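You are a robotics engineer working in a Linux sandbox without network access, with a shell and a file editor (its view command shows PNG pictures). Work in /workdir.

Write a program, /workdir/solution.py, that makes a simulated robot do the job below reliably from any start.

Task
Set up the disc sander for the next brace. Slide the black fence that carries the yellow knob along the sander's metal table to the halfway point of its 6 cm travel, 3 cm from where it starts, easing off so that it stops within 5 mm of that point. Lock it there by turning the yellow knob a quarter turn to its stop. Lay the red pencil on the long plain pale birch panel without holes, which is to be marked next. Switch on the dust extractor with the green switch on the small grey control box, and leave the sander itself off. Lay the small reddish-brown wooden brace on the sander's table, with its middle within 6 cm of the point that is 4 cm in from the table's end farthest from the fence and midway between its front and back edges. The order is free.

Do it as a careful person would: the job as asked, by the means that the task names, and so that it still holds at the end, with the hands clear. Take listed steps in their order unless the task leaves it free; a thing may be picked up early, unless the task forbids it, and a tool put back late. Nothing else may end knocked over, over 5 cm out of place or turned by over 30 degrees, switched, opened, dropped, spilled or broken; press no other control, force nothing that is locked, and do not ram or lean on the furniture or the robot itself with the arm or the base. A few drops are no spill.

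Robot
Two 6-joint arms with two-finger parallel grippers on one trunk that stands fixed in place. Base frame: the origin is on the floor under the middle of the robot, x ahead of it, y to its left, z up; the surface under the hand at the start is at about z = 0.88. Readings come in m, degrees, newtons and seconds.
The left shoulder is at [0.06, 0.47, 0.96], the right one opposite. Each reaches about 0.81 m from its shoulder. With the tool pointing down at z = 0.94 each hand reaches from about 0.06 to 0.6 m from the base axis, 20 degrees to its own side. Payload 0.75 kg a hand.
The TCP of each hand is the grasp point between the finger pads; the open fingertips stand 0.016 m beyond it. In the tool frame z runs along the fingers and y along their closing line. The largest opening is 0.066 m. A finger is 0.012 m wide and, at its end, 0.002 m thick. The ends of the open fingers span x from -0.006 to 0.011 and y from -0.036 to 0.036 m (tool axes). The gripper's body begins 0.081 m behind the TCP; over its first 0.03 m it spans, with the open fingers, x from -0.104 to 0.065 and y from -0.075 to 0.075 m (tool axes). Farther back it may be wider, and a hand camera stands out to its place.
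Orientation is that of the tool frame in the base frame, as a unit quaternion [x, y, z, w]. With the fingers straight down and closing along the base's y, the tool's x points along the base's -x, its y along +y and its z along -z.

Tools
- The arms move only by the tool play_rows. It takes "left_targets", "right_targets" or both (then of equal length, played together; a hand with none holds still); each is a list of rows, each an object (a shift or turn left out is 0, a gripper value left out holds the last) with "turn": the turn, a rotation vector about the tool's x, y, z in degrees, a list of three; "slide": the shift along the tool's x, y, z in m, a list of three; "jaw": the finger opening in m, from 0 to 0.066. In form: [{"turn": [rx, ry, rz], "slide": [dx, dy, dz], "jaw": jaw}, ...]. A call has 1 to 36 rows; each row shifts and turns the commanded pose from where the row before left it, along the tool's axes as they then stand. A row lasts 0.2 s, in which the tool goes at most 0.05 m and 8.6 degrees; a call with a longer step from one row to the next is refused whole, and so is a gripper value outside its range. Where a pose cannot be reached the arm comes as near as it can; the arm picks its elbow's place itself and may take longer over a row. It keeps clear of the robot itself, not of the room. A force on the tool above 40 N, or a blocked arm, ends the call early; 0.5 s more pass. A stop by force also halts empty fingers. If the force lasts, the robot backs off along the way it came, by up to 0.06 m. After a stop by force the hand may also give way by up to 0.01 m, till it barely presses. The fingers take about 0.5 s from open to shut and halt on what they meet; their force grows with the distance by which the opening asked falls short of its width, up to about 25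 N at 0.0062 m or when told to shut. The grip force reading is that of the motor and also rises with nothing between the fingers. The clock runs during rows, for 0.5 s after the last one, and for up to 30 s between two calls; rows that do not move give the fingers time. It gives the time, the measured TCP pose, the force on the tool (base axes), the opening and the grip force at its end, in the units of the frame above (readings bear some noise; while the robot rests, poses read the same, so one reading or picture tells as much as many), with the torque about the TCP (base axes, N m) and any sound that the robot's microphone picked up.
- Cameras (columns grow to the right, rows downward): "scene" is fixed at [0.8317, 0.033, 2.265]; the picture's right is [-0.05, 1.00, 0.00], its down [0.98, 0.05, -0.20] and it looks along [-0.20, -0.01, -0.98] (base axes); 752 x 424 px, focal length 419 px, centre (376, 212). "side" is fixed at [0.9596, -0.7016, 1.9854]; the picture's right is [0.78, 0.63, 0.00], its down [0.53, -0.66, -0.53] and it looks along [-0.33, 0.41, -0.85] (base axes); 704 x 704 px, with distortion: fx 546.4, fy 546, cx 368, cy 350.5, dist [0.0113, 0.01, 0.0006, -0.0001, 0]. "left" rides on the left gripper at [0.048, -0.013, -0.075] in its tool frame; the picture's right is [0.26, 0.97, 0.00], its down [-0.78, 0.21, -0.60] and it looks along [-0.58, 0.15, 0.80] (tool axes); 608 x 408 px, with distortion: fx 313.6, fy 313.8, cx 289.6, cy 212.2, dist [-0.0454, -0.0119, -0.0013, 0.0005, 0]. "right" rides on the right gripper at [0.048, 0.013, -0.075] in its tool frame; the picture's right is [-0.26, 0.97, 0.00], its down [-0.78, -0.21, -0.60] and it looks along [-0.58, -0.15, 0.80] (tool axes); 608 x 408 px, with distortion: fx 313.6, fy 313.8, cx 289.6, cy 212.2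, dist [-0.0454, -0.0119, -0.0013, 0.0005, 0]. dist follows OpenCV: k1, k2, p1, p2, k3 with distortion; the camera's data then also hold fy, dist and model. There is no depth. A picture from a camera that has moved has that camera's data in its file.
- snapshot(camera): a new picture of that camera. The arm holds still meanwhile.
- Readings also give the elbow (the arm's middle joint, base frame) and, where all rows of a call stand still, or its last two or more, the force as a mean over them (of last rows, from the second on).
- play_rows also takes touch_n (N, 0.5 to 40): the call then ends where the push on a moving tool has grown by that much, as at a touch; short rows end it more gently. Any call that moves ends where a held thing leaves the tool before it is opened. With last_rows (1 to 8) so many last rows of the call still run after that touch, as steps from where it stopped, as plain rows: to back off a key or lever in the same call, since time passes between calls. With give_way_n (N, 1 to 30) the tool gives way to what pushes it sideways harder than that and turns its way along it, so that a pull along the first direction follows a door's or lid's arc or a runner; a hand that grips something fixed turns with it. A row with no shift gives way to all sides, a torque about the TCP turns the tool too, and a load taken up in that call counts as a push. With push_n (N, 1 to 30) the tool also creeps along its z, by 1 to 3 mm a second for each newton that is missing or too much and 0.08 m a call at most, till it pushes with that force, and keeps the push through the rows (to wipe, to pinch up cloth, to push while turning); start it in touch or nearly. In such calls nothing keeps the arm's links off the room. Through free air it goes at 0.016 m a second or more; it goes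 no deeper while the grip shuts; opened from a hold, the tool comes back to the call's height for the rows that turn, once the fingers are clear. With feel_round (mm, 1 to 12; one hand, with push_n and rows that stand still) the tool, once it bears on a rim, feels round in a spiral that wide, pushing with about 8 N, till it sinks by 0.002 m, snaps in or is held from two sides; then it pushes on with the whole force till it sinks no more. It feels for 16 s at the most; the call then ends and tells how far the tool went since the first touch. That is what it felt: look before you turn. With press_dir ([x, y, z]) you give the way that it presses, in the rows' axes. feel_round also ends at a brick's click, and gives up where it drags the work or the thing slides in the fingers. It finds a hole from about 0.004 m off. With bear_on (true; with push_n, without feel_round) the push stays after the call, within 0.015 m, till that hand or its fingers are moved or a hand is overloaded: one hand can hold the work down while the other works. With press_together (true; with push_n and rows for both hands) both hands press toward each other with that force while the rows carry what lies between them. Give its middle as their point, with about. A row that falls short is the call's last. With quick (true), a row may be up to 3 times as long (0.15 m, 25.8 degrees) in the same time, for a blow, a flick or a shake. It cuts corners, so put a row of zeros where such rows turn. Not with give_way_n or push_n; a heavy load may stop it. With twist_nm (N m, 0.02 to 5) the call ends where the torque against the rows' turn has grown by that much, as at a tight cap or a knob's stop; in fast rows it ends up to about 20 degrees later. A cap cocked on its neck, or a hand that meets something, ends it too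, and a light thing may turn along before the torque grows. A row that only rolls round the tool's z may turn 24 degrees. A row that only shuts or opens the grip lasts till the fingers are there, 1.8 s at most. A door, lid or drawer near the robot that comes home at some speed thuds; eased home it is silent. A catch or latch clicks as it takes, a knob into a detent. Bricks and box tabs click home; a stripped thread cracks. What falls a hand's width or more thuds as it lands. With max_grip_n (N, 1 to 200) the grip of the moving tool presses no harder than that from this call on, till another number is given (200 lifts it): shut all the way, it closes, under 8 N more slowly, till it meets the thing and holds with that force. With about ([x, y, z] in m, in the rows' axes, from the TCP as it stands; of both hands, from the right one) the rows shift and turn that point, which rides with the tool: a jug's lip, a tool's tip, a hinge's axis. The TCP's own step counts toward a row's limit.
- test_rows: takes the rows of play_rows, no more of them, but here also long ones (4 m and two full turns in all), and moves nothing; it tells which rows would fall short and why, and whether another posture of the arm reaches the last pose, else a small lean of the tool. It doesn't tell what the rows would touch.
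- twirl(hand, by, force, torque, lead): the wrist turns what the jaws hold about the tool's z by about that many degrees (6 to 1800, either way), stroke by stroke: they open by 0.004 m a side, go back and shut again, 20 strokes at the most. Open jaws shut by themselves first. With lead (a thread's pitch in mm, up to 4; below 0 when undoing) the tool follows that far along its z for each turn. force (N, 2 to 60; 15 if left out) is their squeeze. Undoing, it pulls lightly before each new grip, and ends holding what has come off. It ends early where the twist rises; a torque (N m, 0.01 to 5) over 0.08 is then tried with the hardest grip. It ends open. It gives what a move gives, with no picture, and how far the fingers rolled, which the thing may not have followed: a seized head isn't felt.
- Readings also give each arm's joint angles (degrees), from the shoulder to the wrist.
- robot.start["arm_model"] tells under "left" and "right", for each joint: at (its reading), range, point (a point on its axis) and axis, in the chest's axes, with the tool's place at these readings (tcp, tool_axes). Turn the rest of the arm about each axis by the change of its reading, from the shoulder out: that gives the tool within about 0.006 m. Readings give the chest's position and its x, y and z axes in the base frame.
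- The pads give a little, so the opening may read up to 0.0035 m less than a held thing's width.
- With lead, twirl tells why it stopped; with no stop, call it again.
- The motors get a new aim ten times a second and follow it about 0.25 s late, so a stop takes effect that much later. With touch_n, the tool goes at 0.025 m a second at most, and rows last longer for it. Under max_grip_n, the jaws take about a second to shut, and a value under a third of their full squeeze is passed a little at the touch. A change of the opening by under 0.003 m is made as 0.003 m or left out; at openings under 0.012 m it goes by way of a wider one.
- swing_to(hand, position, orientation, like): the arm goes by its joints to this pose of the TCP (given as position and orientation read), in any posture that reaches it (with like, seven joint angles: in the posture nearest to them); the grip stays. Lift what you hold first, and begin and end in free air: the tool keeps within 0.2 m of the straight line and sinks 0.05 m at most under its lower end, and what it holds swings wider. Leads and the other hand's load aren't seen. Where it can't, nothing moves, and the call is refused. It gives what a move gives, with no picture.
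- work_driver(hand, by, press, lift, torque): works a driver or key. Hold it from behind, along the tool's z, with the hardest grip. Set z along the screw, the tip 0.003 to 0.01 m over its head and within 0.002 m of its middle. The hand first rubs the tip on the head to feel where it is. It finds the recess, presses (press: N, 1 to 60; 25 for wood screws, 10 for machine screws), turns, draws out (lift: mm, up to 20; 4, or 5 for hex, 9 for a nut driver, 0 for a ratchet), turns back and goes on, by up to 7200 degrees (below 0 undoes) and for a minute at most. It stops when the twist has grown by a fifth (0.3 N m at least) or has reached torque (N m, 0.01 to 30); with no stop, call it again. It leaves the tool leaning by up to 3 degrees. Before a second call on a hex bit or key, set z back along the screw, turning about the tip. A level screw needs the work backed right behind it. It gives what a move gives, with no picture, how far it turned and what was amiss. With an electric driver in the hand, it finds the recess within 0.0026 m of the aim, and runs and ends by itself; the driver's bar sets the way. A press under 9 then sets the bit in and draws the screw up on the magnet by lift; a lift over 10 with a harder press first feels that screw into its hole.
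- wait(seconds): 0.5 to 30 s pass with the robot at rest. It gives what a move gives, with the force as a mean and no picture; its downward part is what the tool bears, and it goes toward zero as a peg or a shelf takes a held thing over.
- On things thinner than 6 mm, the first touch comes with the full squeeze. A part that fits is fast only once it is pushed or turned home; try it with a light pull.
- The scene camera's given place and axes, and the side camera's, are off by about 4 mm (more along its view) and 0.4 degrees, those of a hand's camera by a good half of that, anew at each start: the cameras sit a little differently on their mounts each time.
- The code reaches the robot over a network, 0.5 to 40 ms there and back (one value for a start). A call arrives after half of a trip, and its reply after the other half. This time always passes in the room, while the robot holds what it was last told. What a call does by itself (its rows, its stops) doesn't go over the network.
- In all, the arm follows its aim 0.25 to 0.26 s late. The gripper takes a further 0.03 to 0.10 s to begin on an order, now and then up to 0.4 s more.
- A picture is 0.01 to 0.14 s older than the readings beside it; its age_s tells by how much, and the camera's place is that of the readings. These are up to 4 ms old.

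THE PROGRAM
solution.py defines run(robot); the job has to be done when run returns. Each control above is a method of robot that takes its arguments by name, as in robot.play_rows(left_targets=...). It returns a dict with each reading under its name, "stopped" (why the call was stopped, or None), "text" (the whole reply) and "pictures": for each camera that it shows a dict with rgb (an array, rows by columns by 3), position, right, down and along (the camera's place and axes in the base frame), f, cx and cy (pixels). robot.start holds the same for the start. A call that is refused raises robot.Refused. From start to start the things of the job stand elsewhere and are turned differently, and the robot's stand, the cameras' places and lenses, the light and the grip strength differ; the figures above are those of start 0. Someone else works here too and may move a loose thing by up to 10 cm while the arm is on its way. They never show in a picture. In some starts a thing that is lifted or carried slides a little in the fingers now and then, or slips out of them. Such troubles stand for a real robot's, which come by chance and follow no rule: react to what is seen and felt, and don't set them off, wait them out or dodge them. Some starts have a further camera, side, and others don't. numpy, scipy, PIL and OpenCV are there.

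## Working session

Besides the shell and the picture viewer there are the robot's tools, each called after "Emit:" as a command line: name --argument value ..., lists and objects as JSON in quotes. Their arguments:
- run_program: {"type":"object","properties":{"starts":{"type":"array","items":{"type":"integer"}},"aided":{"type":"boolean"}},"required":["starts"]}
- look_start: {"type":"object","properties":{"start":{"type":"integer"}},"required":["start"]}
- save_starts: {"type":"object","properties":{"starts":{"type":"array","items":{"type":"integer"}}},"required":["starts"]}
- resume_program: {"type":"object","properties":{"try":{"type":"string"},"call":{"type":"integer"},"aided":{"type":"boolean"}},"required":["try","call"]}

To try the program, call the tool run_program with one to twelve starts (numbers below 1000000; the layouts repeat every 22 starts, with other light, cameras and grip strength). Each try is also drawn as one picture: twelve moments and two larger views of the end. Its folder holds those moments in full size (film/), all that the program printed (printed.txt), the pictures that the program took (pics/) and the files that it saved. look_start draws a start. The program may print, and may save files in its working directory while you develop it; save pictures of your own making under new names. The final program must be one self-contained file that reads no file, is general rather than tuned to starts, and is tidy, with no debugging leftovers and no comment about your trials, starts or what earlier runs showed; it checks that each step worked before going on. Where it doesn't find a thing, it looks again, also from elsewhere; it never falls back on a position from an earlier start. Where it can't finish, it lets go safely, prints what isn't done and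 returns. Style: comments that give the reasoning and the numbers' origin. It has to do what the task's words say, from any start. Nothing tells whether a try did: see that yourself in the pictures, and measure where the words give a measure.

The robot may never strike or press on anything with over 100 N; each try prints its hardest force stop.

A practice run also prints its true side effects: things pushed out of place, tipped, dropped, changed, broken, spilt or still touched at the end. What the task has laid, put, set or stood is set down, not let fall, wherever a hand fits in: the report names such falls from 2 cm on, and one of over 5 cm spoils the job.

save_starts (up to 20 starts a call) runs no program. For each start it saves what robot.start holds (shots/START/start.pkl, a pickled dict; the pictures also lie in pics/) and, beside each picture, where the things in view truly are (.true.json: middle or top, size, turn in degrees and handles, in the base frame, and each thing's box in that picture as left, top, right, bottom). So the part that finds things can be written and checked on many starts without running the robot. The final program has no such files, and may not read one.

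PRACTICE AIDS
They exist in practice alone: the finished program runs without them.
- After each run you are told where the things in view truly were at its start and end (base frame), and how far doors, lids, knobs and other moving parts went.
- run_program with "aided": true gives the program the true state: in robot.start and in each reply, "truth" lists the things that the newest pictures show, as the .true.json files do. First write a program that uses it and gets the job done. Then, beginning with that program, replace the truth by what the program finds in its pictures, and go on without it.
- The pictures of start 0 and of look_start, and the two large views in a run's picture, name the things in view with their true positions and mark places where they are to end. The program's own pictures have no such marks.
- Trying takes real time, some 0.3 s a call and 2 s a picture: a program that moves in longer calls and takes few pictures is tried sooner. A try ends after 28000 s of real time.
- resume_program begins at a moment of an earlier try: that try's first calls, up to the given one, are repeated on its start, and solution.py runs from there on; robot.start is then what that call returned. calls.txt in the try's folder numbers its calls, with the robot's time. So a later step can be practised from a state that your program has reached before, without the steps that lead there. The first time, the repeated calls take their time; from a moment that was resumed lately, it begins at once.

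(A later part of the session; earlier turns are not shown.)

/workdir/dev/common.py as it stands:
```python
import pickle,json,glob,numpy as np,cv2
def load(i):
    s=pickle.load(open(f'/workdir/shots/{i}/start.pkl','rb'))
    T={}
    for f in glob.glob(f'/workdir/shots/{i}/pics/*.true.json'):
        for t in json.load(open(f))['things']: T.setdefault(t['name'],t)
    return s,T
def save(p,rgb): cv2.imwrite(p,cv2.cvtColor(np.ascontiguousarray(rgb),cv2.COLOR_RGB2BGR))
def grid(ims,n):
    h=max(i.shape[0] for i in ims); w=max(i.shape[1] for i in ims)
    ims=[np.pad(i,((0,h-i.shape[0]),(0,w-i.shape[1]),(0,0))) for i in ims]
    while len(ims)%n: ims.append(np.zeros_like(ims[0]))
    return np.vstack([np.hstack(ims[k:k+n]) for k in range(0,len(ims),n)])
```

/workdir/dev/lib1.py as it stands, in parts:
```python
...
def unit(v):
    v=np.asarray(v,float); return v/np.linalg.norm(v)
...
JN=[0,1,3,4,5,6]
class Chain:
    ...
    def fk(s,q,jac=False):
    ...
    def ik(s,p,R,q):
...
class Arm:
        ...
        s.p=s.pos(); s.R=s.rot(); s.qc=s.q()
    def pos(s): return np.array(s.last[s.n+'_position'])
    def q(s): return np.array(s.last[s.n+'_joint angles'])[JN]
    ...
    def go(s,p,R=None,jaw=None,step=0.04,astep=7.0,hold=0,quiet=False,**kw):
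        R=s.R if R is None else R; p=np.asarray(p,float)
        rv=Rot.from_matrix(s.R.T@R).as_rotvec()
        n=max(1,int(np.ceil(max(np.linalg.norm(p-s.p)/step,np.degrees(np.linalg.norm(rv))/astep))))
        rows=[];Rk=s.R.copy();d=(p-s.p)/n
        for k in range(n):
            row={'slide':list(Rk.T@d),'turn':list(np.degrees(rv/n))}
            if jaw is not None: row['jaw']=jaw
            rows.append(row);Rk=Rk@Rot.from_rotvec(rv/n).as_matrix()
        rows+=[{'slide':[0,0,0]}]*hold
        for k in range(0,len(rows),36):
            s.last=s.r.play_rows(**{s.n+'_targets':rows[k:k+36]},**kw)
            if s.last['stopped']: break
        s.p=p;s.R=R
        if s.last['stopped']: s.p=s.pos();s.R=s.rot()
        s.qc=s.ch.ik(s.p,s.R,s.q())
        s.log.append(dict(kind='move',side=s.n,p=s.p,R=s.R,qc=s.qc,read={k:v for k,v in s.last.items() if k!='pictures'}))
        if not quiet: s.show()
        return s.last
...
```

View /workdir/pics/a.png

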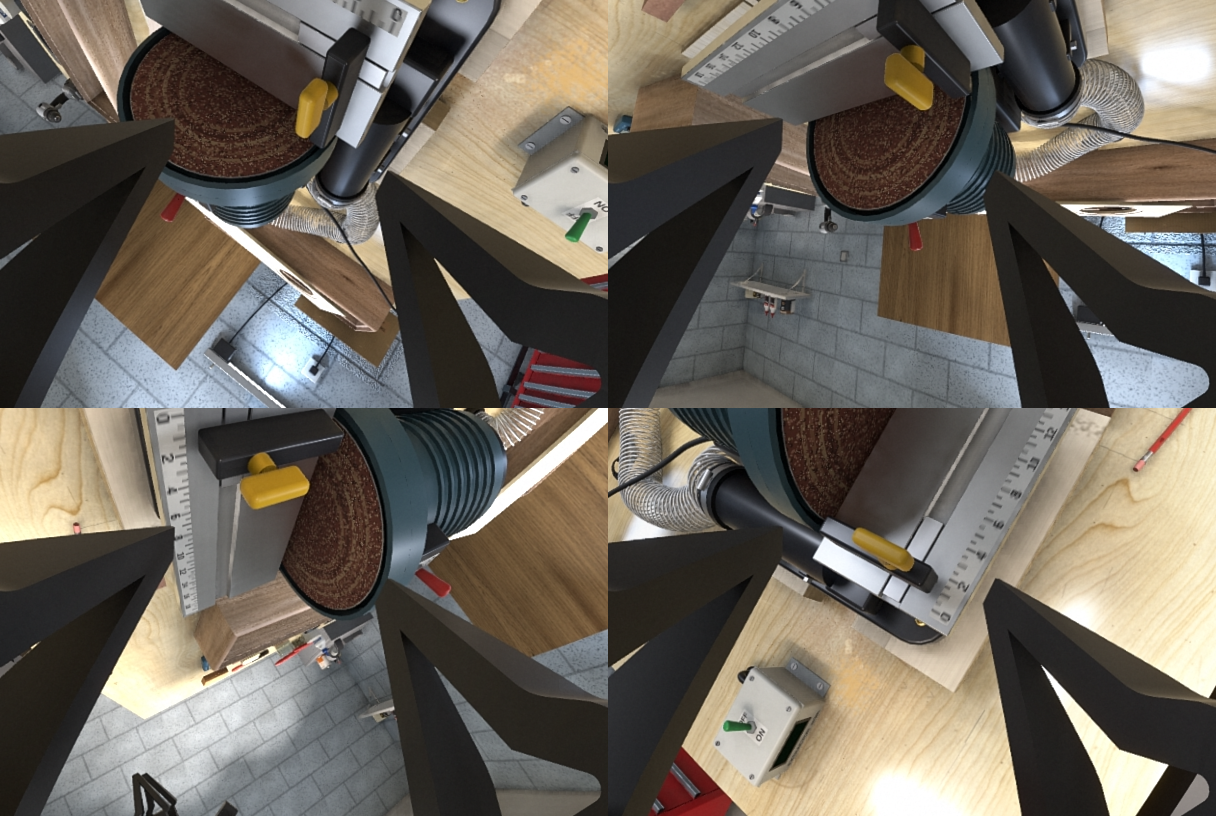

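```bash
cd /workdir/dev; cat > sfm.py <<'E'
from common import *
from lib1 import *
import sys,itertools
from scipy.sparse import lil_matrix,coo_matrix,diags
from scipy.sparse.linalg import spsolve
def K(p): return np.array([[p['f'],0,p['cx']],[0,p.get('fy',p['f']),p['cy']],[0,0,1.]])
def D(p): return np.array(p.get('dist',np.zeros(5)),float)
def RC(p): return Rot.from_matrix(np.array([p['right'],p['down'],p['along']])).as_matrix(),np.array(p['position'],float)
def norm(p,uv): return cv2.undistortPoints(np.array(uv,float).reshape(-1,1,2),K(p),D(p)).reshape(-1,2)
def fmask(side):
    m=np.full((408,608),255,np.uint8)
    if side=='left':
        P=[[(0,120),(180,110),(180,155),(30,408),(0,408)],[(385,163),(608,285),(608,408),(405,408),(370,195)]]
    else:
        P=[[(0,280),(190,165),(205,195),(165,408),(0,408)],[(388,112),(608,135),(608,408),(530,408),(388,158)]]
    for q in P: cv2.fillPoly(m,[np.array(q)],0)
    return m
sift=cv2.SIFT_create(2500,contrastThreshold=0.015)
def feats(p,side):
    g=cv2.cvtColor(p['rgb'],cv2.COLOR_RGB2GRAY)
    k,d=sift.detectAndCompute(g,fmask(side) if side in('left','right') else None)
    d=np.sqrt(d/d.sum(1,keepdims=True))
    return norm(p,np.array([x.pt for x in k])-0.25),d
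def match(a,b,ratio=0.8):
    S=a@b.T; j=S.argmax(1); best=S[np.arange(len(a)),j]; back=S.argmax(0)
    S[np.arange(len(a)),j]=-1; sec=S.max(1)
    ok=(np.sqrt(np.maximum(2-2*best,0))<ratio*np.sqrt(2-2*sec))&(back[j]==np.arange(len(a)))
    return np.c_[np.nonzero(ok)[0],j[ok]]
def tri(Rs,Cs,xs):
    A=np.zeros((3,3));b=np.zeros(3)
    for R,C,x in zip(Rs,Cs,xs):
        d=unit(R.T@np.r_[x,1]);M=np.eye(3)-np.outer(d,d);A+=M;b+=M@C
    return np.linalg.solve(A+1e-9*np.eye(3),b)
def ba(Rs,Cs,X,ci,pi,x,f,prior,scale,it=15,fixed=None):
    n=len(Rs);m=len(X);lam=1e-3
    def cost(Rs,Cs,X):
        Y=np.einsum('nij,nj->ni',Rs[ci],X[pi]-Cs[ci]);z=np.maximum(Y[:,2:],0.02)
        r=(Y[:,:2]/z-x)*f[ci,None];e=(r**2).sum(1)
        pr=np.c_[Rot.from_matrix(Rs@prior[0].transpose(0,2,1)).as_rotvec()/prior[2][:,None],(Cs-prior[1])/prior[3][:,None]]
        return (scale**2*np.log1p(e/scale**2)).sum()+(pr**2).sum(),Y,z,r,e,pr
    c,Y,z,r,e,pr=cost(Rs,Cs,X)
    for _ in range(it):
        w=np.sqrt(1/(1+e/scale**2))
        P=np.zeros((len(ci),2,3));P[:,0,0]=P[:,1,1]=1/z[:,0];P[:,:,2]=-Y[:,:2]/z**2;P*=(f[ci]*w)[:,None,None]
        Sk=np.zeros((len(ci),3,3));Sk[:,0,1]=Y[:,2];Sk[:,0,2]=-Y[:,1];Sk[:,1,0]=-Y[:,2];Sk[:,1,2]=Y[:,0];Sk[:,2,0]=Y[:,1];Sk[:,2,1]=-Y[:,0]
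        JX=P@Rs[ci];Jc=np.concatenate([P@Sk,-JX],2);rw=r*w[:,None]
        pw=np.c_[np.repeat(1/prior[2][:,None],3,1),np.repeat(1/prior[3][:,None],3,1)]
        U=np.zeros((n,6,6));np.add.at(U,ci,Jc.transpose(0,2,1)@Jc);U[:,range(6),range(6)]+=pw**2
        V=np.zeros((m,3,3));np.add.at(V,pi,JX.transpose(0,2,1)@JX)
        gc=np.zeros((n,6));np.add.at(gc,ci,np.einsum('nij,ni->nj',Jc,rw));gc+=pr*pw
        gx=np.zeros((m,3));np.add.at(gx,pi,np.einsum('nij,ni->nj',JX,rw))
        Wb=Jc.transpose(0,2,1)@JX
        W=coo_matrix((Wb.ravel(),((ci[:,None,None]*6+np.arange(6)[None,:,None]+0*np.arange(3)).ravel(),(pi[:,None,None]*3+np.arange(3)[None,None,:]+0*np.arange(6)[None,:,None]).ravel())),shape=(6*n,3*m)).tocsr()
        from scipy.sparse import bsr_matrix
        from scipy.linalg import block_diag
        for tries in range(8):
            V2=V.copy();V2[:,range(3),range(3)]*=1+lam;V2+=1e-3*np.eye(3);U2=U.copy();U2[:,range(6),range(6)]*=1+lam
            Vi=bsr_matrix((np.linalg.inv(V2),np.arange(m),np.arange(m+1)),shape=(3*m,3*m))
            WV=W@Vi;S=block_diag(*U2)-(WV@W.T).toarray()
            dc=-np.linalg.solve(S,gc.ravel()-WV@gx.ravel());dx=-(Vi@(gx.ravel()+W.T@dc));dc=dc.reshape(n,6)
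            R2=Rot.from_rotvec(dc[:,:3]).as_matrix()@Rs;C2=Cs+dc[:,3:];X2=X+dx.reshape(m,3)
            o=cost(R2,C2,X2)
            if o[0]<c: Rs,Cs,X=R2,C2,X2;c,Y,z,r,e,pr=o;lam=max(lam/10,1e-9);break
            lam*=10
    return Rs,Cs,X,np.sqrt(e)
if __name__=='__main__':
    run=sys.argv[1]
    log=pickle.load(open(f'/workdir/runs/{run}/log.pkl','rb'))
    st=log[0]['start']
    V=[dict(side=c,pic=st['pictures'][c],tag='start',read=st) for c in st['pictures']]+[o for o in log if o['kind']=='pic']
    F=[feats(v['pic'],v['side']) for v in V]
    key=[i for i,v in enumerate(V) if not v['tag'].startswith('j')]
    pairs=list(itertools.combinations(key,2))+[(j,i) for i in range(len(V)) if i not in key for j in (8,9,10,24)]
    P0=[RC(v['pic']) for v in V]
    par={}
    def find(a):
        while par.setdefault(a,a)!=a: par[a]=par[par[a]];a=par[a]
        return a
    for i,j in pairs:
        m=match(F[i][1],F[j][1])
        if len(m)<12: continue
        a,b=F[i][0][m[:,0]],F[j][0][m[:,1]]
        E,inl=cv2.findEssentialMat(a,b,np.eye(3),cv2.RANSAC,0.999,1.0/313)
        if inl is None or inl.sum()<12 or inl.mean()<0.35: continue
        for p,q in m[inl.ravel()>0]: par[find((i,p))]=find((j,q))
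    tr={}
    for a in list(par): tr.setdefault(find(a),[]).append(a)
    Rs=np.array([p[0] for p in P0]);Cs=np.array([p[1] for p in P0])
    tracks=[];X=[]
    for t in tr.values():
        cnt={}
        for i,k in t: cnt.setdefault(i,[]).append(k)
        t=[(i,ks[0]) for i,ks in cnt.items() if np.ptp(F[i][0][ks],axis=0).max()<0.003]
        if len([1 for i,k in t if i in key])<3: continue
        Xp=tri([Rs[i] for i,k in t],[Cs[i] for i,k in t],[F[i][0][k] for i,k in t])
        Y=np.array([Rs[i]@(Xp-Cs[i]) for i,k in t])
        if Y[:,2].min()<0.05: continue
        tracks.append(t);X.append(Xp)
    X=np.array(X);ci=np.array([i for t in tracks for i,k in t]);pi=np.array([n for n,t in enumerate(tracks) for _ in t]);x=np.array([F[i][0][k] for t in tracks for i,k in t]);desc=np.array([F[i][1][k] for t in tracks for i,k in t])
    f=np.array([v['pic']['f'] for v in V]);hand=np.array([v['side'] in('left','right') for v in V])
    prior=(Rs.copy(),Cs.copy(),np.where(hand,np.radians(4),np.radians(.4)),np.where(hand,0.02,0.004))
    for sc in (15,5,2,1,0.6):
        Rs,Cs,X,e=ba(Rs,Cs,X,ci,pi,x,f,prior,sc,20);print(sc,len(X),len(e),np.median(e),(e<1.5).mean(),flush=True)
    pickle.dump(dict(V=V,Rs=Rs,Cs=Cs,X=X,ci=ci,pi=pi,x=x,e=e,desc=desc),open(f'sfm_{run}.pkl','wb'))
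    for i,v in enumerate(V):
        if i in key: print(i,v['side'],((ci==i)&(e<1.5)).sum(),(ci==i).sum(),((Cs[i]-prior[1][i])*1000).round(1),np.degrees(Rot.from_matrix(Rs[i].T@prior[0][i]).as_rotvec()).round(1))
E
time python3 sfm.py 005_start0
```

```text
15 3888 46300 0.3870649068865435 0.8982505399568035
5 3888 46300 0.2780129125589115 0.9338876889848812
2 3888 46300 0.25191109870183137 0.9421814254859612
1 3888 46300 0.2420205000077747 0.9411015118790497
0.6 3888 46300 0.22907795650124935 0.9387257019438445
0 scene 8 48 [-1.5  0.9  0.8] [0.6 0.6 0.5]
1 right 95 97 [13.1  2.7 29.4] [-4.5  2.3  1.4]
2 left 54 117 [ 16.3 -11.5  67.2] [14.5  7.2 -9.2]
3 side 2 9 [ 1.4 -0.4 -1.2] [-0.3 -0.3 -0.2]
4 left 312 357 [ 3.2  8.4 -5.1] [ 1.8 -0.2 -0.1]
5 left 498 545 [ 5.2  2.  -2.3] [ 0.9 -1.5 -0.1]
6 left 687 745 [ 0.7  1.2 -5.3] [ 0.9 -1.5 -0.5]
7 left 707 759 [-2.8 -0.7 -6.2] [ 1.  -1.5 -0.9]
8 left 702 759 [-0.9 -0.6 -5.5] [ 1.  -1.6 -0.9]
9 left 683 718 [ 0.4 -1.3 -4. ] [ 0.9 -1.7 -0.9]
10 left 647 711 [ 1.  -2.4 -2.3] [ 0.8 -1.8 -0.9]
11 left 588 619 [ 0.7 -3.7 -1.1] [ 0.7 -1.8 -1. ]
12 left 531 564 [ 2.2 -2.7 -0.4] [ 0.7 -1.8 -0.8]
13 left 336 358 [ -1.5  -2.1 -12.6] [ 1.7 -1.4  0.1]
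14 left 288 316 [ -2.7  -4.2 -10.7] [ 1.4 -1.6 -0.1]
15 left 545 577 [-2.6 -2.6  6.4] [ 0.7 -1.4 -2. ]
16 left 659 705 [-5.9 -3.4  3.5] [ 0.8 -1.2 -2.2]
17 left 324 354 [-5.5 -2.5 -6.1] [ 1.  -1.4 -1.1]
18 left 352 386 [-6.4 -5.5 -4.8] [ 0.8 -1.3 -1.1]
19 left 381 404 [-7.5 -6.4 -4.8] [ 0.8 -1.4 -1.3]
20 left 613 663 [ 1.1 -1.  -3.7] [ 0.9 -1.7 -0.8]
21 left 446 473 [-0.4 -6.3 -0.1] [ 0.5 -1.7 -1.1]
22 left 315 336 [-4.3 -7.5 -1. ] [ 0.5 -1.5 -1.2]
23 left 317 341 [-5.5 -8.5 -1.5] [ 0.6 -1.5 -1.3]
24 left 645 676 [-0.3 -1.6 -4. ] [ 0.9 -1.7 -1. ]
79 left 287 332 [ 0.9  6.9 -8.4] [ 2.1 -0.2 -0.6]
80 left 365 392 [ -7.4   3.9 -17.3] [ 2.9  0.1 -2.1]
81 left 348 364 [-11.5   1.  -20.1] [ 2.8  0.2 -2.8]
82 left 125 136 [ -8.5  -3.  -17. ] [ 2.6  0.  -2.9]
83 left 152 173 [-16.1  -0.8 -23.8] [ 2.8  0.4 -2.8]
84 left 132 153 [-16.6  -3.  -24. ] [ 2.7  0.5 -2.8]
85 left 117 134 [-14.2  -0.7 -26.8] [ 3.5  0.5 -1.9]
86 left 396 414 [-16.   -4.8 -12.9] [ 2.3  0.8 -4.3]
87 left 53 107 [ 14.1 -18.2  63.9] [14.5  6.9 -9.1]
88 right 277 297 [12.9  8.4 24.3] [-3.5  1.6  1.1]
89 right 327 364 [ 9.8  9.4 20.7] [-2.7  1.4  1.1]
90 right 323 366 [ 7.1 10.  17. ] [-2.6  1.4  1.2]
91 right 362 391 [ 5.9 11.4 15.5] [-2.8  1.4  1.2]
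92 right 173 238 [ 8.4 10.2 17.4] [-2.6  1.5  1.3]
93 right 455 494 [ 2.5  9.6 12.3] [-2.7  1.4  1.6]
94 right 198 208 [ 2.3 14.7 10. ] [-2.9  1.6  1.7]
95 right 435 494 [ 2.   9.5 12.6] [-2.6  1.4  1.6]
96 right 102 147 [ 6.4 15.1 12.2] [-2.8  1.9  1.9]
97 right 256 326 [ 3.1  8.9 11.6] [-3.   1.5  1.3]
98 right 255 270 [ 4.1  4.8 21.5] [-2.9  1.4  1.8]
99 right 175 188 [-2.   1.2 19.8] [-3.   1.5  2.5]
100 right 103 106 [-2.6  0.4 19.3] [-3.4  1.5  2.5]
101 right 179 189 [ 2.4  3.4 16.8] [-4.   1.7  2.1]
102 right 94 107 [1.6 6.  9.7] [-4.1  1.8  1.9]
103 right 46 52 [-2.   4.9  5.7] [-4.1  1.8  2. ]
104 right 39 43 [ 3.5  5.5 12. ] [-4.   1.9  1.8]
105 right 118 133 [0.1 8.  5.1] [-4.3  1.9  1.9]
106 right 109 114 [ 8.9  0.9 28.7] [-4.5  2.2  1.8]
real	4m21.011s
user	6m12.358s
sys	0m2.046s
```

```bash
cd /workdir/dev; cat > anchor.py <<'E'
from sfm import *
from scipy.optimize import least_squares
S=pickle.load(open('sfm_005_start0.pkl','rb'))
V,Rs,Cs,X,ci,pi,e=[S[k] for k in('V','Rs','Cs','X','ci','pi','e')]
good=np.bincount(pi,e<1,len(X))>=4
def blob(i,kind):
    h=cv2.cvtColor(V[i]['pic']['rgb'],cv2.COLOR_RGB2HSV)
    m={'y':(h[...,0]>16)&(h[...,0]<32)&(h[...,1]>190)&(h[...,2]>50),'g':(h[...,0]>50)&(h[...,0]<80)&(h[...,1]>130)&(h[...,2]>50),'r':((h[...,0]<5)|(h[...,0]>175))&(h[...,1]>150)&(h[...,2]>100)}[kind]
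    n,l,st,c=cv2.connectedComponentsWithStats(m.astype(np.uint8))
    if n<2: return None
    k=1+st[1:,4].argmax()
    return c[k]
def trib(ids,kind):
    xs=[norm(V[i]['pic'],[blob(i,kind)])[0] for i in ids]
    P=tri(Rs[ids],Cs[ids],xs)
    print(kind,P.round(4),[round(float(np.linalg.norm((lambda Y:Y[:2]/Y[2])(Rs[i]@(P-Cs[i]))-x)*313),1) for i,x in zip(ids,xs)])
    return P
kn=trib([5,6,7,9,11,12,13,15,17,18,19,21,22],'y')
sw=trib([80,81,82,83,84,85,86],'g')
def plane(P,tol):
    rng=np.random.default_rng(0);best=None
    for _ in range(500):
        a,b,c=P[rng.choice(len(P),3,False)];n=unit(np.cross(b-a,c-a));i=np.abs((P-a)@n)<tol
        if best is None or i.sum()>best.sum(): best=i
    Q=P[best];c=Q.mean(0);n=np.linalg.svd(Q-c,full_matrices=False)[2][2]
    print('plane',len(P),len(Q),c.round(4),n.round(4),((Q-c)@n).std())
    return Q
G=X[good]
bench=plane(G[(np.abs(G[:,2]-.88)<.04)&(G[:,0]<1)&(np.abs(G[:,1])<.7)],0.001)
disc=plane(G[(np.abs(G[:,0]-.55)<.02)&(np.abs(G[:,1]+.03)<.08)&(G[:,2]>1.07)&(G[:,2]<1.16)],0.0005)
def T(p,P): return p[6]*Rot.from_rotvec(p[:3]).apply(P)+p[3:6]
def res(p):
    d=T(p,disc)[:,0]
    return np.r_[(T(p,bench)[:,2]-.88)/np.sqrt(len(bench))*5,(d-d.mean())/np.sqrt(len(disc))*10,T(p,kn)-[.483,.049,1.098],(T(p,sw)-[.6075,.27,.9585])*[1,1,.5]]
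p=least_squares(res,[0,0,0,0,0,0,1]).x
print(p,T(p,kn),T(p,sw),T(p,disc).mean(0),T(p,disc).std(0),T(p,bench).std(0),T(p,bench).mean(0))
Q=Rot.from_rotvec(p[:3]).as_matrix()
S['X']=T(p,X);S['Cs']=T(p,Cs);S['Rs']=Rs@Q.T;S['good']=good
pickle.dump(S,open('map.pkl','wb'))
ch={s:Chain(V[0]['read'],s) for s in('left','right')}
for i,v in enumerate(V):
    if v['side'] in ch and i not in(2,87) and (not v['tag'].startswith('j') or v['tag'] in('j0','j1')):
        R0,C0=RC(v['pic']);dR=S['Rs'][i].T@R0
        tp=np.array(v['read'][v['side']+'_position'])
        print(i,v['side'][0],v['tag'],'tcp err',((S['Cs'][i]+dR@(tp-C0)-tp)*1000).round(1),'rot',np.degrees(Rot.from_matrix(dR).as_rotvec()).round(1),np.array(v['read'][v['side']+'_joint angles'])[JN].round())
E
python3 anchor.py
```

```text
y [0.4783 0.0528 1.0891] [2.4, 1.9, 6.3, 5.6, 0.4, 0.3, 1.8, 3.3, 2.3, 3.3, 2.8, 0.7, 0.9]
g [0.5892 0.2734 0.9333] [4.1, 6.0, 3.4, 4.3, 10.5, 6.1, 7.0]
plane 436 274 [ 0.4672 -0.105   0.8801] [0.0732 0.0432 0.9964] 0.00043284212992218836
plane 422 355 [ 0.545  -0.0153  1.0996] [-0.9971 -0.0209  0.0726] 0.00022791940670285798
[ 0.04274975 -0.07287896 -0.02222783  0.08414729  0.05171126 -0.02530868  0.99909729] [0.48201679 0.0474524  1.0957919 ] [0.60848321 0.2715476  0.95824788] [ 0.54628824 -0.02253026  1.10806056] [0.00022813 0.03600195 0.01756423] [0.12875925 0.26397311 0.00044084] [ 0.48296505 -0.10097529  0.88009085]
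1 r start tcp err [-3.2 -6.5  0.1] rot [-2.1 -1.8  0. ] [  0. -19.  91.   0. 109.   0.]
4 l  tcp err [3.9 1.3 3.1] rot [ 4.2 -4.4 -1.3] [ 30. -17.  81.   0.  86.  -0.]
5 l  tcp err [ 1.8 -7.1  3.3] rot [ 3.3 -5.7 -1.3] [45.  1. 69. -0. 66.  0.]
6 l  tcp err [-0.8 -7.3  1.1] rot [ 3.4 -5.6 -1.7] [45.  4. 70. -0. 61. 50.]
7 l  tcp err [-2.1 -8.5  0.8] rot [ 3.4 -5.7 -2.2] [45. 10. 70. -0. 56. 50.]
8 l  tcp err [-0.8 -8.7  1.4] rot [ 3.4 -5.8 -2.2] [45. 10. 70. -0. 56. 25.]
9 l  tcp err [-0.1 -9.5  2.6] rot [ 3.4 -5.9 -2.1] [45. 10. 70. -0. 56.  0.]
10 l  tcp err [  0.1 -10.5   3.8] rot [ 3.3 -5.9 -2.2] [ 45.  10.  70.  -0.  56. -25.]
11 l  tcp err [ -0.2 -11.5   4.3] rot [ 3.2 -6.  -2.3] [ 45.  10.  70.  -0.  56. -50.]
12 l  tcp err [  0.5 -10.9   4.6] rot [ 3.1 -5.9 -2.1] [ 45.   6.  70.  -1.  60. -50.]
13 l  tcp err [-0.4 -9.4 -6.2] rot [ 4.1 -5.6 -1.1] [ 30.   6.  78.  40.  56. -52.]
14 l  tcp err [ -1.2 -11.   -5.1] rot [ 3.9 -5.8 -1.4] [ 32.  10.  77.  39.  53. -81.]
15 l  tcp err [ -4.8 -12.5   9.8] rot [ 3.2 -5.5 -3.3] [ 60.   6.  80. -40.  55.  51.]
16 l  tcp err [ -5.9 -13.2   8. ] rot [ 3.3 -5.3 -3.4] [ 58.   9.  78. -40.  53.  81.]
17 l  tcp err [-3.7 -9.4 -0. ] rot [ 3.4 -5.5 -2.4] [ 45.   8.  71.  -0.  58. 100.]
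18 l  tcp err [ -4.8 -11.9   0.2] rot [ 3.3 -5.5 -2.4] [ 45.   8.  70.  -0.  59. 150.]
19 l  tcp err [ -5.3 -12.6   0.5] rot [ 3.3 -5.5 -2.6] [ 45.  11.  70.  -0.  55. 150.]
20 l  tcp err [ 0.5 -9.2  2.7] rot [ 3.4 -5.9 -2.1] [45.  9. 70. -0. 59.  0.]
21 l  tcp err [ -1.  -13.4   4.3] rot [ 3.  -5.9 -2.4] [  45.    8.   70.   -1.   59. -100.]
22 l  tcp err [ -3.9 -14.1   3. ] rot [ 3.  -5.6 -2.5] [  45.    8.   70.   -0.   58. -150.]
23 l  tcp err [ -4.3 -14.6   2.7] rot [ 3.1 -5.7 -2.6] [  45.   11.   69.   -1.   55. -150.]
24 l  tcp err [-0.  -9.5  2.7] rot [ 3.4 -5.9 -2.2] [45. 12. 69. -0. 56. -1.]
25 l j0 tcp err [ 0.1 -9.4  2.6] rot [ 3.4 -5.9 -2.3] [44. 12. 69. -0. 56. -0.]
26 l j0 tcp err [-0.1 -9.3  2.5] rot [ 3.6 -5.8 -2.3] [43. 12. 69. -0. 56. -0.]
27 l j0 tcp err [-0.  -9.3  2.6] rot [ 3.7 -5.7 -2.3] [42. 12. 69. -0. 56. -0.]
28 l j0 tcp err [ 0.3 -9.2  2.7] rot [ 3.6 -5.8 -2.3] [43. 12. 69. -1. 56.  0.]
29 l j0 tcp err [ 0.3 -9.3  2.8] rot [ 3.5 -5.8 -2.3] [44. 12. 69. -1. 56.  0.]
30 l j0 tcp err [ 0.1 -9.5  2.7] rot [ 3.4 -6.  -2.3] [45. 11. 69. -1. 56.  0.]
31 l j0 tcp err [-0.  -9.6  2.4] rot [ 3.3 -5.9 -2.3] [46. 11. 69. -1. 56.  0.]
32 l j0 tcp err [-0.2 -9.7  2.5] rot [ 3.3 -5.9 -2.3] [46. 11. 69. -1. 56. -0.]
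33 l j0 tcp err [-0.4 -9.4  2.4] rot [ 3.3 -5.9 -2.3] [45. 11. 69. -0. 56. -0.]
34 l j1 tcp err [-0.5 -9.4  2.4] rot [ 3.4 -5.9 -2.3] [45. 11. 69. -0. 56. -0.]
35 l j1 tcp err [ 0.  -9.5  2.4] rot [ 3.4 -5.9 -2.1] [45. 10. 69. -0. 56. -0.]
36 l j1 tcp err [-0.1 -9.3  3. ] rot [ 3.4 -5.9 -2. ] [45.  9. 69. -0. 56. -0.]
37 l j1 tcp err [-0.1 -9.2  2.9] rot [ 3.4 -5.9 -2. ] [45.  9. 70. -0. 56. -0.]
38 l j1 tcp err [-0.1 -9.3  2.6] rot [ 3.4 -5.9 -2. ] [45.  9. 70. -0. 56. -0.]
39 l j1 tcp err [-0.1 -9.3  2.8] rot [ 3.4 -5.9 -2.1] [45. 10. 70. -0. 56. -0.]
40 l j1 tcp err [-0.1 -9.4  2.6] rot [ 3.4 -5.9 -2.2] [45. 11. 70. -0. 56. -0.]
41 l j1 tcp err [ 0.2 -9.2  2.5] rot [ 3.4 -5.9 -2.2] [45. 11. 69. -0. 56. -0.]
42 l j1 tcp err [-0.  -9.4  2.6] rot [ 3.4 -5.9 -2.2] [45. 11. 69. -0. 56. -0.]
79 l  tcp err [ 3.  -0.5  2.9] rot [ 4.6 -4.4 -1.8] [ 26. -10.  80.   2.  81.  -4.]
80 l  tcp err [ 2.1 -3.4  2.3] rot [ 5.4 -4.  -3.3] [20.  6. 84. -0. 56.  0.]
81 l  tcp err [ 1.9 -5.4  1.4] rot [ 5.3 -4.  -3.9] [20. 14. 84. -0. 48.  0.]
82 l  tcp err [ 2.7 -8.1  3.1] rot [ 5.2 -4.1 -4.1] [ 20.  14.  84.  -0.  47. -60.]
83 l  tcp err [-0.9 -5.5 -0.5] rot [ 5.3 -3.7 -4. ] [20. 15. 84. -0. 47. 60.]
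84 l  tcp err [-1.7 -6.3 -0.8] rot [ 5.3 -3.6 -4. ] [20. 13. 84. -0. 50. 90.]
85 l  tcp err [-0.4 -5.1 -7. ] rot [ 6.  -3.7 -3. ] [  7.  15.  88.  40.  48. -62.]
86 l  tcp err [ -1.4 -14.3   6.2] rot [ 4.9 -3.3 -5.4] [ 31.   9. 100. -44.  34.  60.]
88 r  tcp err [-2.2 -1.3  1.7] rot [-1.1 -2.6 -0.3] [ 29. -12.  76.  -2. 106.   8.]
89 r  tcp err [-2.8  0.9  2.2] rot [-0.3 -2.7 -0.3] [ 44.  -3.  67.  -3. 102.   9.]
90 r  tcp err [-4.   1.9  3.9] rot [-0.2 -2.7 -0.1] [46. -1. 70. -1. 76.  0.]
91 r  tcp err [-4.4  2.6  4.1] rot [-0.4 -2.7 -0.2] [45. -1. 71. -1. 75. 50.]
92 r  tcp err [-3.2  1.4  4.3] rot [-0.2 -2.7 -0. ] [ 46.  -0.  71.  -1.  75. -49.]
93 r  tcp err [-5.1  3.   4.2] rot [-0.2 -2.8  0.2] [46.  4. 74. -1. 57.  1.]
94 r  tcp err [-4.9  4.4  5.3] rot [-0.5 -2.6  0.3] [ 46.   4.  75.  -2.  56. 131.]
95 r  tcp err [-5.1  3.3  4.5] rot [-0.2 -2.8  0.3] [46.  4. 75. -2. 56.  2.]
96 r  tcp err [-2.9  4.3  5.9] rot [-0.4 -2.3  0.6] [  46.    4.   75.   -2.   56. -128.]
97 r  tcp err [-3.5  1.9  1.8] rot [-0.6 -2.7 -0. ] [ 39.   7.  71.  12.  70. -22.]
98 r  tcp err [-2.   0.6  0.5] rot [-0.5 -2.8  0.4] [43. -5. 89. -0. 96. -3.]
99 r  tcp err [-1.7  0.9  0.2] rot [-0.6 -2.7  1.1] [ 40.  -1. 102.  -0.  78.  -5.]
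100 r  tcp err [-1.4  0.1 -0.3] rot [-1.  -2.6  1.2] [ 32.  -5. 108.  -0.  78.  32.]
101 r  tcp err [-1.8 -1.8 -0. ] rot [-1.7 -2.5  0.7] [20. -0. 92. -0. 88. 20.]
102 r  tcp err [-2.6 -1.6  0.2] rot [-1.7 -2.3  0.5] [16. 20. 65. -0. 95. 16.]
103 r  tcp err [-2.4 -1.4 -0.4] rot [-1.7 -2.3  0.6] [14. 31. 57. -0. 93. 14.]
104 r  tcp err [-1.7 -2.4 -0. ] rot [-1.6 -2.3  0.5] [ 15.  22.  64.  -0.  96. -44.]
105 r  tcp err [-2.1 -0.4 -0.3] rot [-1.9 -2.2  0.5] [15. 21. 65. -0. 95. 75.]
106 r  tcp err [-2.2 -5.4  0.5] rot [-2.1 -1.9  0.4] [  5. -21. 104.   0.  97.   5.]
```

```bash
cd /workdir/dev; cat > errfit.py <<'E'
from sfm import *
from scipy.optimize import least_squares
S=pickle.load(open('map.pkl','rb'));V=S['V']
for side in('left','right'):
    ch=Chain(V[0]['read'],side)
    ids=[i for i,v in enumerate(V) if v['side']==side and i not in(2,87) and not v['tag'].startswith('j')]
    dat=[]
    for i in ids:
        r=V[i]['read'];p=np.array(r[side+'_position']);R0,C0=RC(V[i]['pic'])
        q=np.array(r[side+'_joint angles'])[JN];R=Rot.from_quat(r[side+'_orientation']).as_matrix()
        p1,R1=ch.fk(q)
        q=ch.ik(p,R,q)
        dR=S['Rs'][i].T@R0
        dat.append((q,S['Cs'][i]+dR@(p-C0),dR@R,p1-p))
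    print(side,'fk vs read',np.abs([d[3] for d in dat]).max(0))
    def model(x,q):
        p,R,J=ch.fk(q,True)
        g=-J[2]
        p,R=ch.fk(q+x[:6]+np.r_[0,x[6]*g[1],x[7]*g[2],x[8]*g[3],x[8]*g[4],0])
        p=p+R@x[9:12]*1e-3;R=R@Rot.from_rotvec(np.radians(x[12:15])).as_matrix()
        Q=Rot.from_rotvec(np.radians(x[15:18])).as_matrix();c=np.array([.06,.47 if side=='left' else -.47,.96])
        return Q@(p-c)+c+x[18:21]*1e-3,Q@R
    for name,free in [('offs+cam',list(range(6))+list(range(9,15))),('+base t',list(range(6))+list(range(9,15))+[18,19,20]),('+flex',list(range(15))+[18,19,20]),('all',list(range(21)))]:
        def res(y):
            x=np.zeros(21);x[free]=y;o=[]
            for q,p,R,_ in dat:
                p1,R1=model(x,q);o.append(np.r_[(p1-p)*1e3,np.degrees(Rot.from_matrix(R1@R.T).as_rotvec())*4])
            return np.r_[np.ravel(o),y*0.1]
        y=least_squares(res,np.zeros(len(free))).x;x=np.zeros(21);x[free]=y
        r=res(y)[:-len(free)].reshape(-1,6)
        print(' ',name,'rms',(r.std(0)/[1,1,1,4,4,4]).round(2),'\n     q',x[:6].round(1),'flex',x[6:9].round(1),'tool',x[9:15].round(1),'base',x[15:].round(1))
E
python3 errfit.py
```

```text
left fk vs read [0.00045105 0.00053552 0.00068548]
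  offs+cam rms [1.26 2.14 0.86 0.14 0.22 0.16] 
     q [ 2.5 -0.1  0.3 -5.3 -1.8 -0.7] flex [0. 0. 0.] tool [ 0.   3.2  2.1 -0.5 -0.1  0.7] base [0. 0. 0. 0. 0. 0.]
  +base t rms [0.41 0.32 0.44 0.06 0.08 0.06] 
     q [ 1.3  0.9 -1.1 -4.6 -1.6 -1.3] flex [0. 0. 0.] tool [-0.3  3.3  4.3 -0.3 -0.   1.3] base [  0.    0.    0.  -11.6  -3.8   0.8]
  +flex rms [0.36 0.31 0.36 0.07 0.06 0.05] 
     q [ 1.3  0.5 -1.6 -4.6 -1.8 -1.3] flex [0.4 1.7 1. ] tool [-0.2  3.3  5.2 -0.3 -0.   1.3] base [  0.    0.    0.  -11.4  -3.9   1.4]
  all rms [0.22 0.21 0.27 0.03 0.03 0.04] 
     q [ 0.7 -0.3  0.7 -4.5 -1.7 -1.2] flex [ 1.3 -3.6  0.2] tool [-0.2  3.3  4.7 -0.3 -0.   1.2] base [ 0.5  0.1 -0.7 -9.8 -2.1  1.7]
right fk vs read [0.00039822 0.00048183 0.00057607]
  offs+cam rms [0.42 2.25 1.48 0.14 0.11 0.08] 
     q [ 1.3 -1.1  0.7 -2.4 -1.   0.3] flex [0. 0. 0.] tool [ 1.3 -0.3  3.   0.  -0.3  0.3] base [0. 0. 0. 0. 0. 0.]
  +base t rms [0.33 0.31 0.38 0.05 0.06 0.04] 
     q [ 0.7  0.3 -0.7 -2.2 -1.2  0. ] flex [0. 0. 0.] tool [ 0.9 -0.1  2.3  0.1 -0.2  0. ] base [ 0.   0.   0.  -9.  -1.4  0.7]
  +flex rms [0.31 0.25 0.33 0.05 0.05 0.04] 
     q [ 0.7  0.5 -0.7 -2.2 -1.2  0. ] flex [-0.4 -0.3  1.1] tool [ 1.  -0.1  2.5  0.1 -0.2  0. ] base [ 0.   0.   0.  -9.4 -1.3  1. ]
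  all rms [0.28 0.26 0.33 0.05 0.05 0.04] 
     q [ 0.4  0.6 -0.6 -2.2 -1.2  0. ] flex [-0.2 -0.6  1.1] tool [ 1.  -0.1  2.4  0.1 -0.2  0. ] base [ 0.  -0.1  0.4 -9.  -1.4  0.9]
```

```bash
cd /workdir/dev; cat > ortho.py <<'E'
from sfm import *
S=pickle.load(open('map.pkl','rb'));V=S['V']
def ortho(i,o,u,v,ur,vr,res,tick=0.01):
    us=np.arange(ur[0],ur[1],res);vs=np.arange(vr[0],vr[1],res);U,W=np.meshgrid(us,vs)
    P=np.array(o)+U[...,None]*np.array(u)+W[...,None]*np.array(v)
    Y=(P.reshape(-1,3)-S['Cs'][i])@S['Rs'][i].T;p=V[i]['pic']
    uv=cv2.projectPoints(Y,np.zeros(3),np.zeros(3),K(p),D(p))[0].reshape(U.shape+(2,)).astype(np.float32)
    uv[((Y[:,2]<=0.01)|(np.abs(Y[:,:2]).max(1)>1.3*Y[:,2])).reshape(U.shape)]=-10
    im=cv2.remap(p['rgb'],uv[...,0],uv[...,1],cv2.INTER_CUBIC)
    im=(255*(im/255.)**0.7).astype(np.uint8)
    for a in np.arange(np.ceil(ur[0]/tick-1e-6),ur[1]/tick)*tick:
        x=int(round((a-ur[0])/res));cv2.putText(im,str(int(round(a*1000))),(x-8,10),0,0.33,(0,255,0))
        for b in np.arange(np.ceil(vr[0]/tick-1e-6),vr[1]/tick)*tick:
            y=int(round((b-vr[0])/res));cv2.drawMarker(im,(x,y),(0,255,255),0,4)
    for b in np.arange(np.ceil(vr[0]/tick-1e-6),vr[1]/tick)*tick:
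        cv2.putText(im,str(int(round(b*1000))),(0,int(round((b-vr[0])/res))+3),0,0.33,(0,255,0))
    return im
if __name__=='__main__':
    ims=[ortho(i,[0,0,1.062],[0,1,0],[1,0,0],(-.15,.09),(.425,.56),1/3000) for i in (19,23,94,96)]
    ims+=[ortho(i,[.546,0,1.07],[0,1,0],[0,0,-1],(-.15,.09),(-.11,.025),1/3000) for i in (9,93)]
    save('/workdir/pics/a.png',grid(ims,2))
E
python3 ortho.py
```

```text
(no output)
```

View /workdir/pics/a.png

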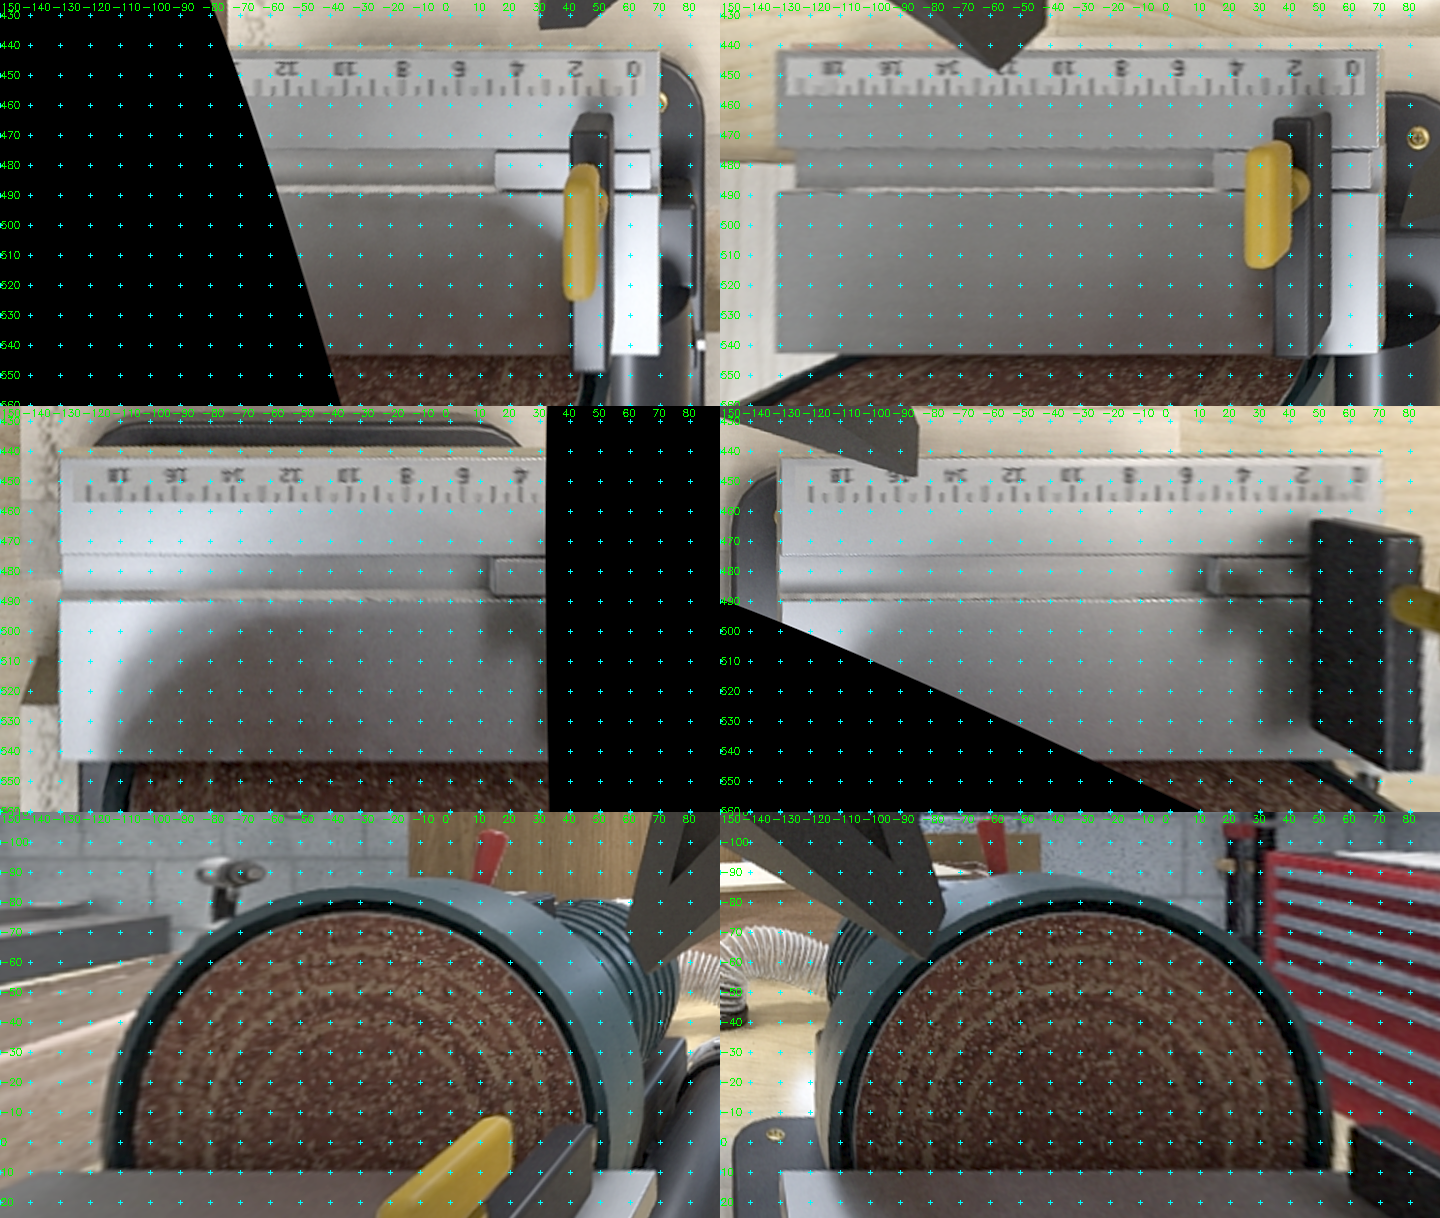

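```bash
cd /workdir/dev; cat > fing.py <<'E'
from sfm import *
ims=[]
for side in('left','right'):
    A=np.array([load(i)[0]['pictures'][side]['rgb'] for i in range(40)])
    ims.append(np.median(A,0).astype(np.uint8))
    s=load(0)[0];p=s['pictures'][side];R,C=RC(p);Rt=Rot.from_quat(s[side+'_orientation']).as_matrix();t=np.array(s[side+'_position'])
    print(side,(Rt.T@(C-t)).round(4),(R@Rt).round(3))
    im=cv2.resize((255*(ims[-1]/255.)**.6).astype(np.uint8),None,fx=2,fy=2,interpolation=cv2.INTER_CUBIC)
    def pr(P): return (cv2.projectPoints((np.array(P,float)@Rt.T+t-C)@R.T,np.zeros(3),np.zeros(3),K(p),D(p))[0].reshape(-1,2)*2+.5).round().astype(int)
    for sg in(-1,1):
        for z in(.016,.006,-.004,-.014,-.024,-.034,-.044,-.054):
            for x in(-.03,-.02,-.01,0,.01,.02,.03):
                cv2.drawMarker(im,tuple(map(int,pr([[x,sg*.033,z]])[0])),(0,255,0) if x else (255,0,0),0,5)
    ims[-1]=im
save('/workdir/pics/a.png',ims[0][160:])
log=pickle.load(open('/workdir/runs/004_start0/log.pkl','rb'))
E
python3 fing.py
```

```text
left [ 0.0478 -0.013  -0.0754] [[ 0.255  0.967 -0.001]
 [-0.776  0.204 -0.597]
 [-0.577  0.153  0.802]]
right [ 0.0476  0.0133 -0.0751] [[-0.257  0.966 -0.001]
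 [-0.775 -0.207 -0.597]
 [-0.577 -0.152  0.802]]
```

View /workdir/pics/a.png

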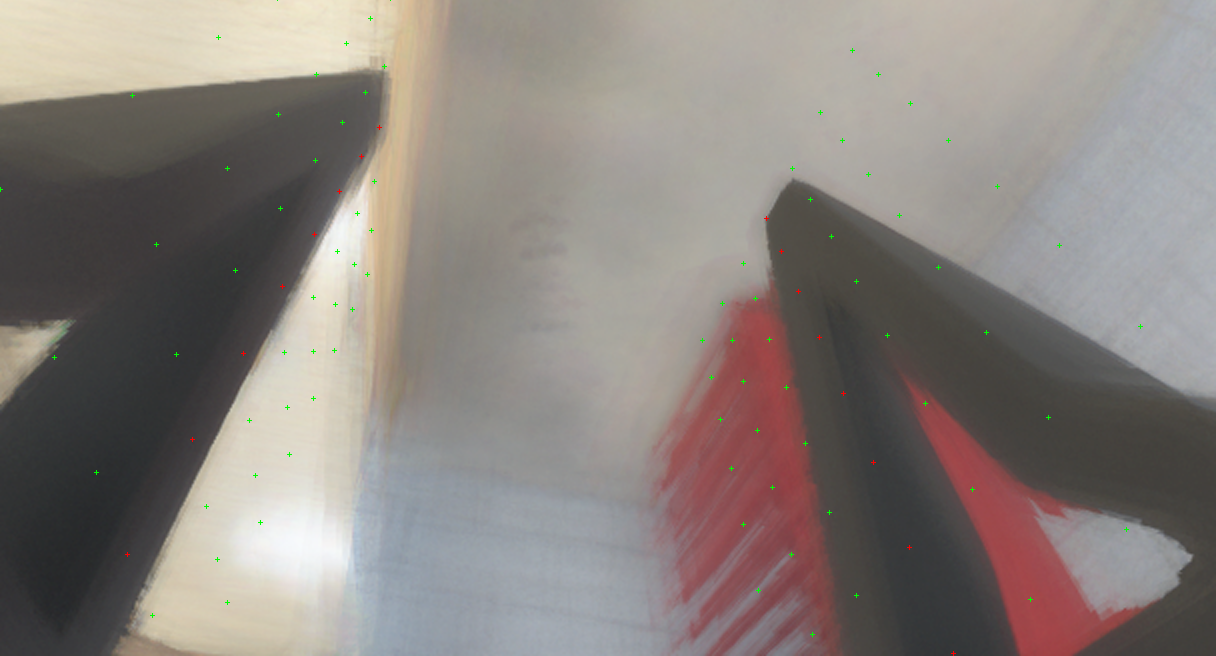

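```bash
cd /workdir/dev; python3 -c "
from common import *
ims=[]
for i in range(16):
    s=load(i)[0];p=s['pictures']['right'];im=p['rgb'][90:230,130:450].copy()
    cv2.drawMarker(im,(60,80),(0,255,0),0,8);cv2.drawMarker(im,(260,25),(0,255,0),0,8)
    ims.append(im)
save('/workdir/pics/a.png',grid(ims,4))
print({(load(i)[0]['pictures']['right']['cx'],load(i)[0]['pictures']['right']['cy'],load(i)[0]['pictures']['right']['f']) for i in range(40)})
"
```

```text
{(289.6, 212.2, 313.6)}
```

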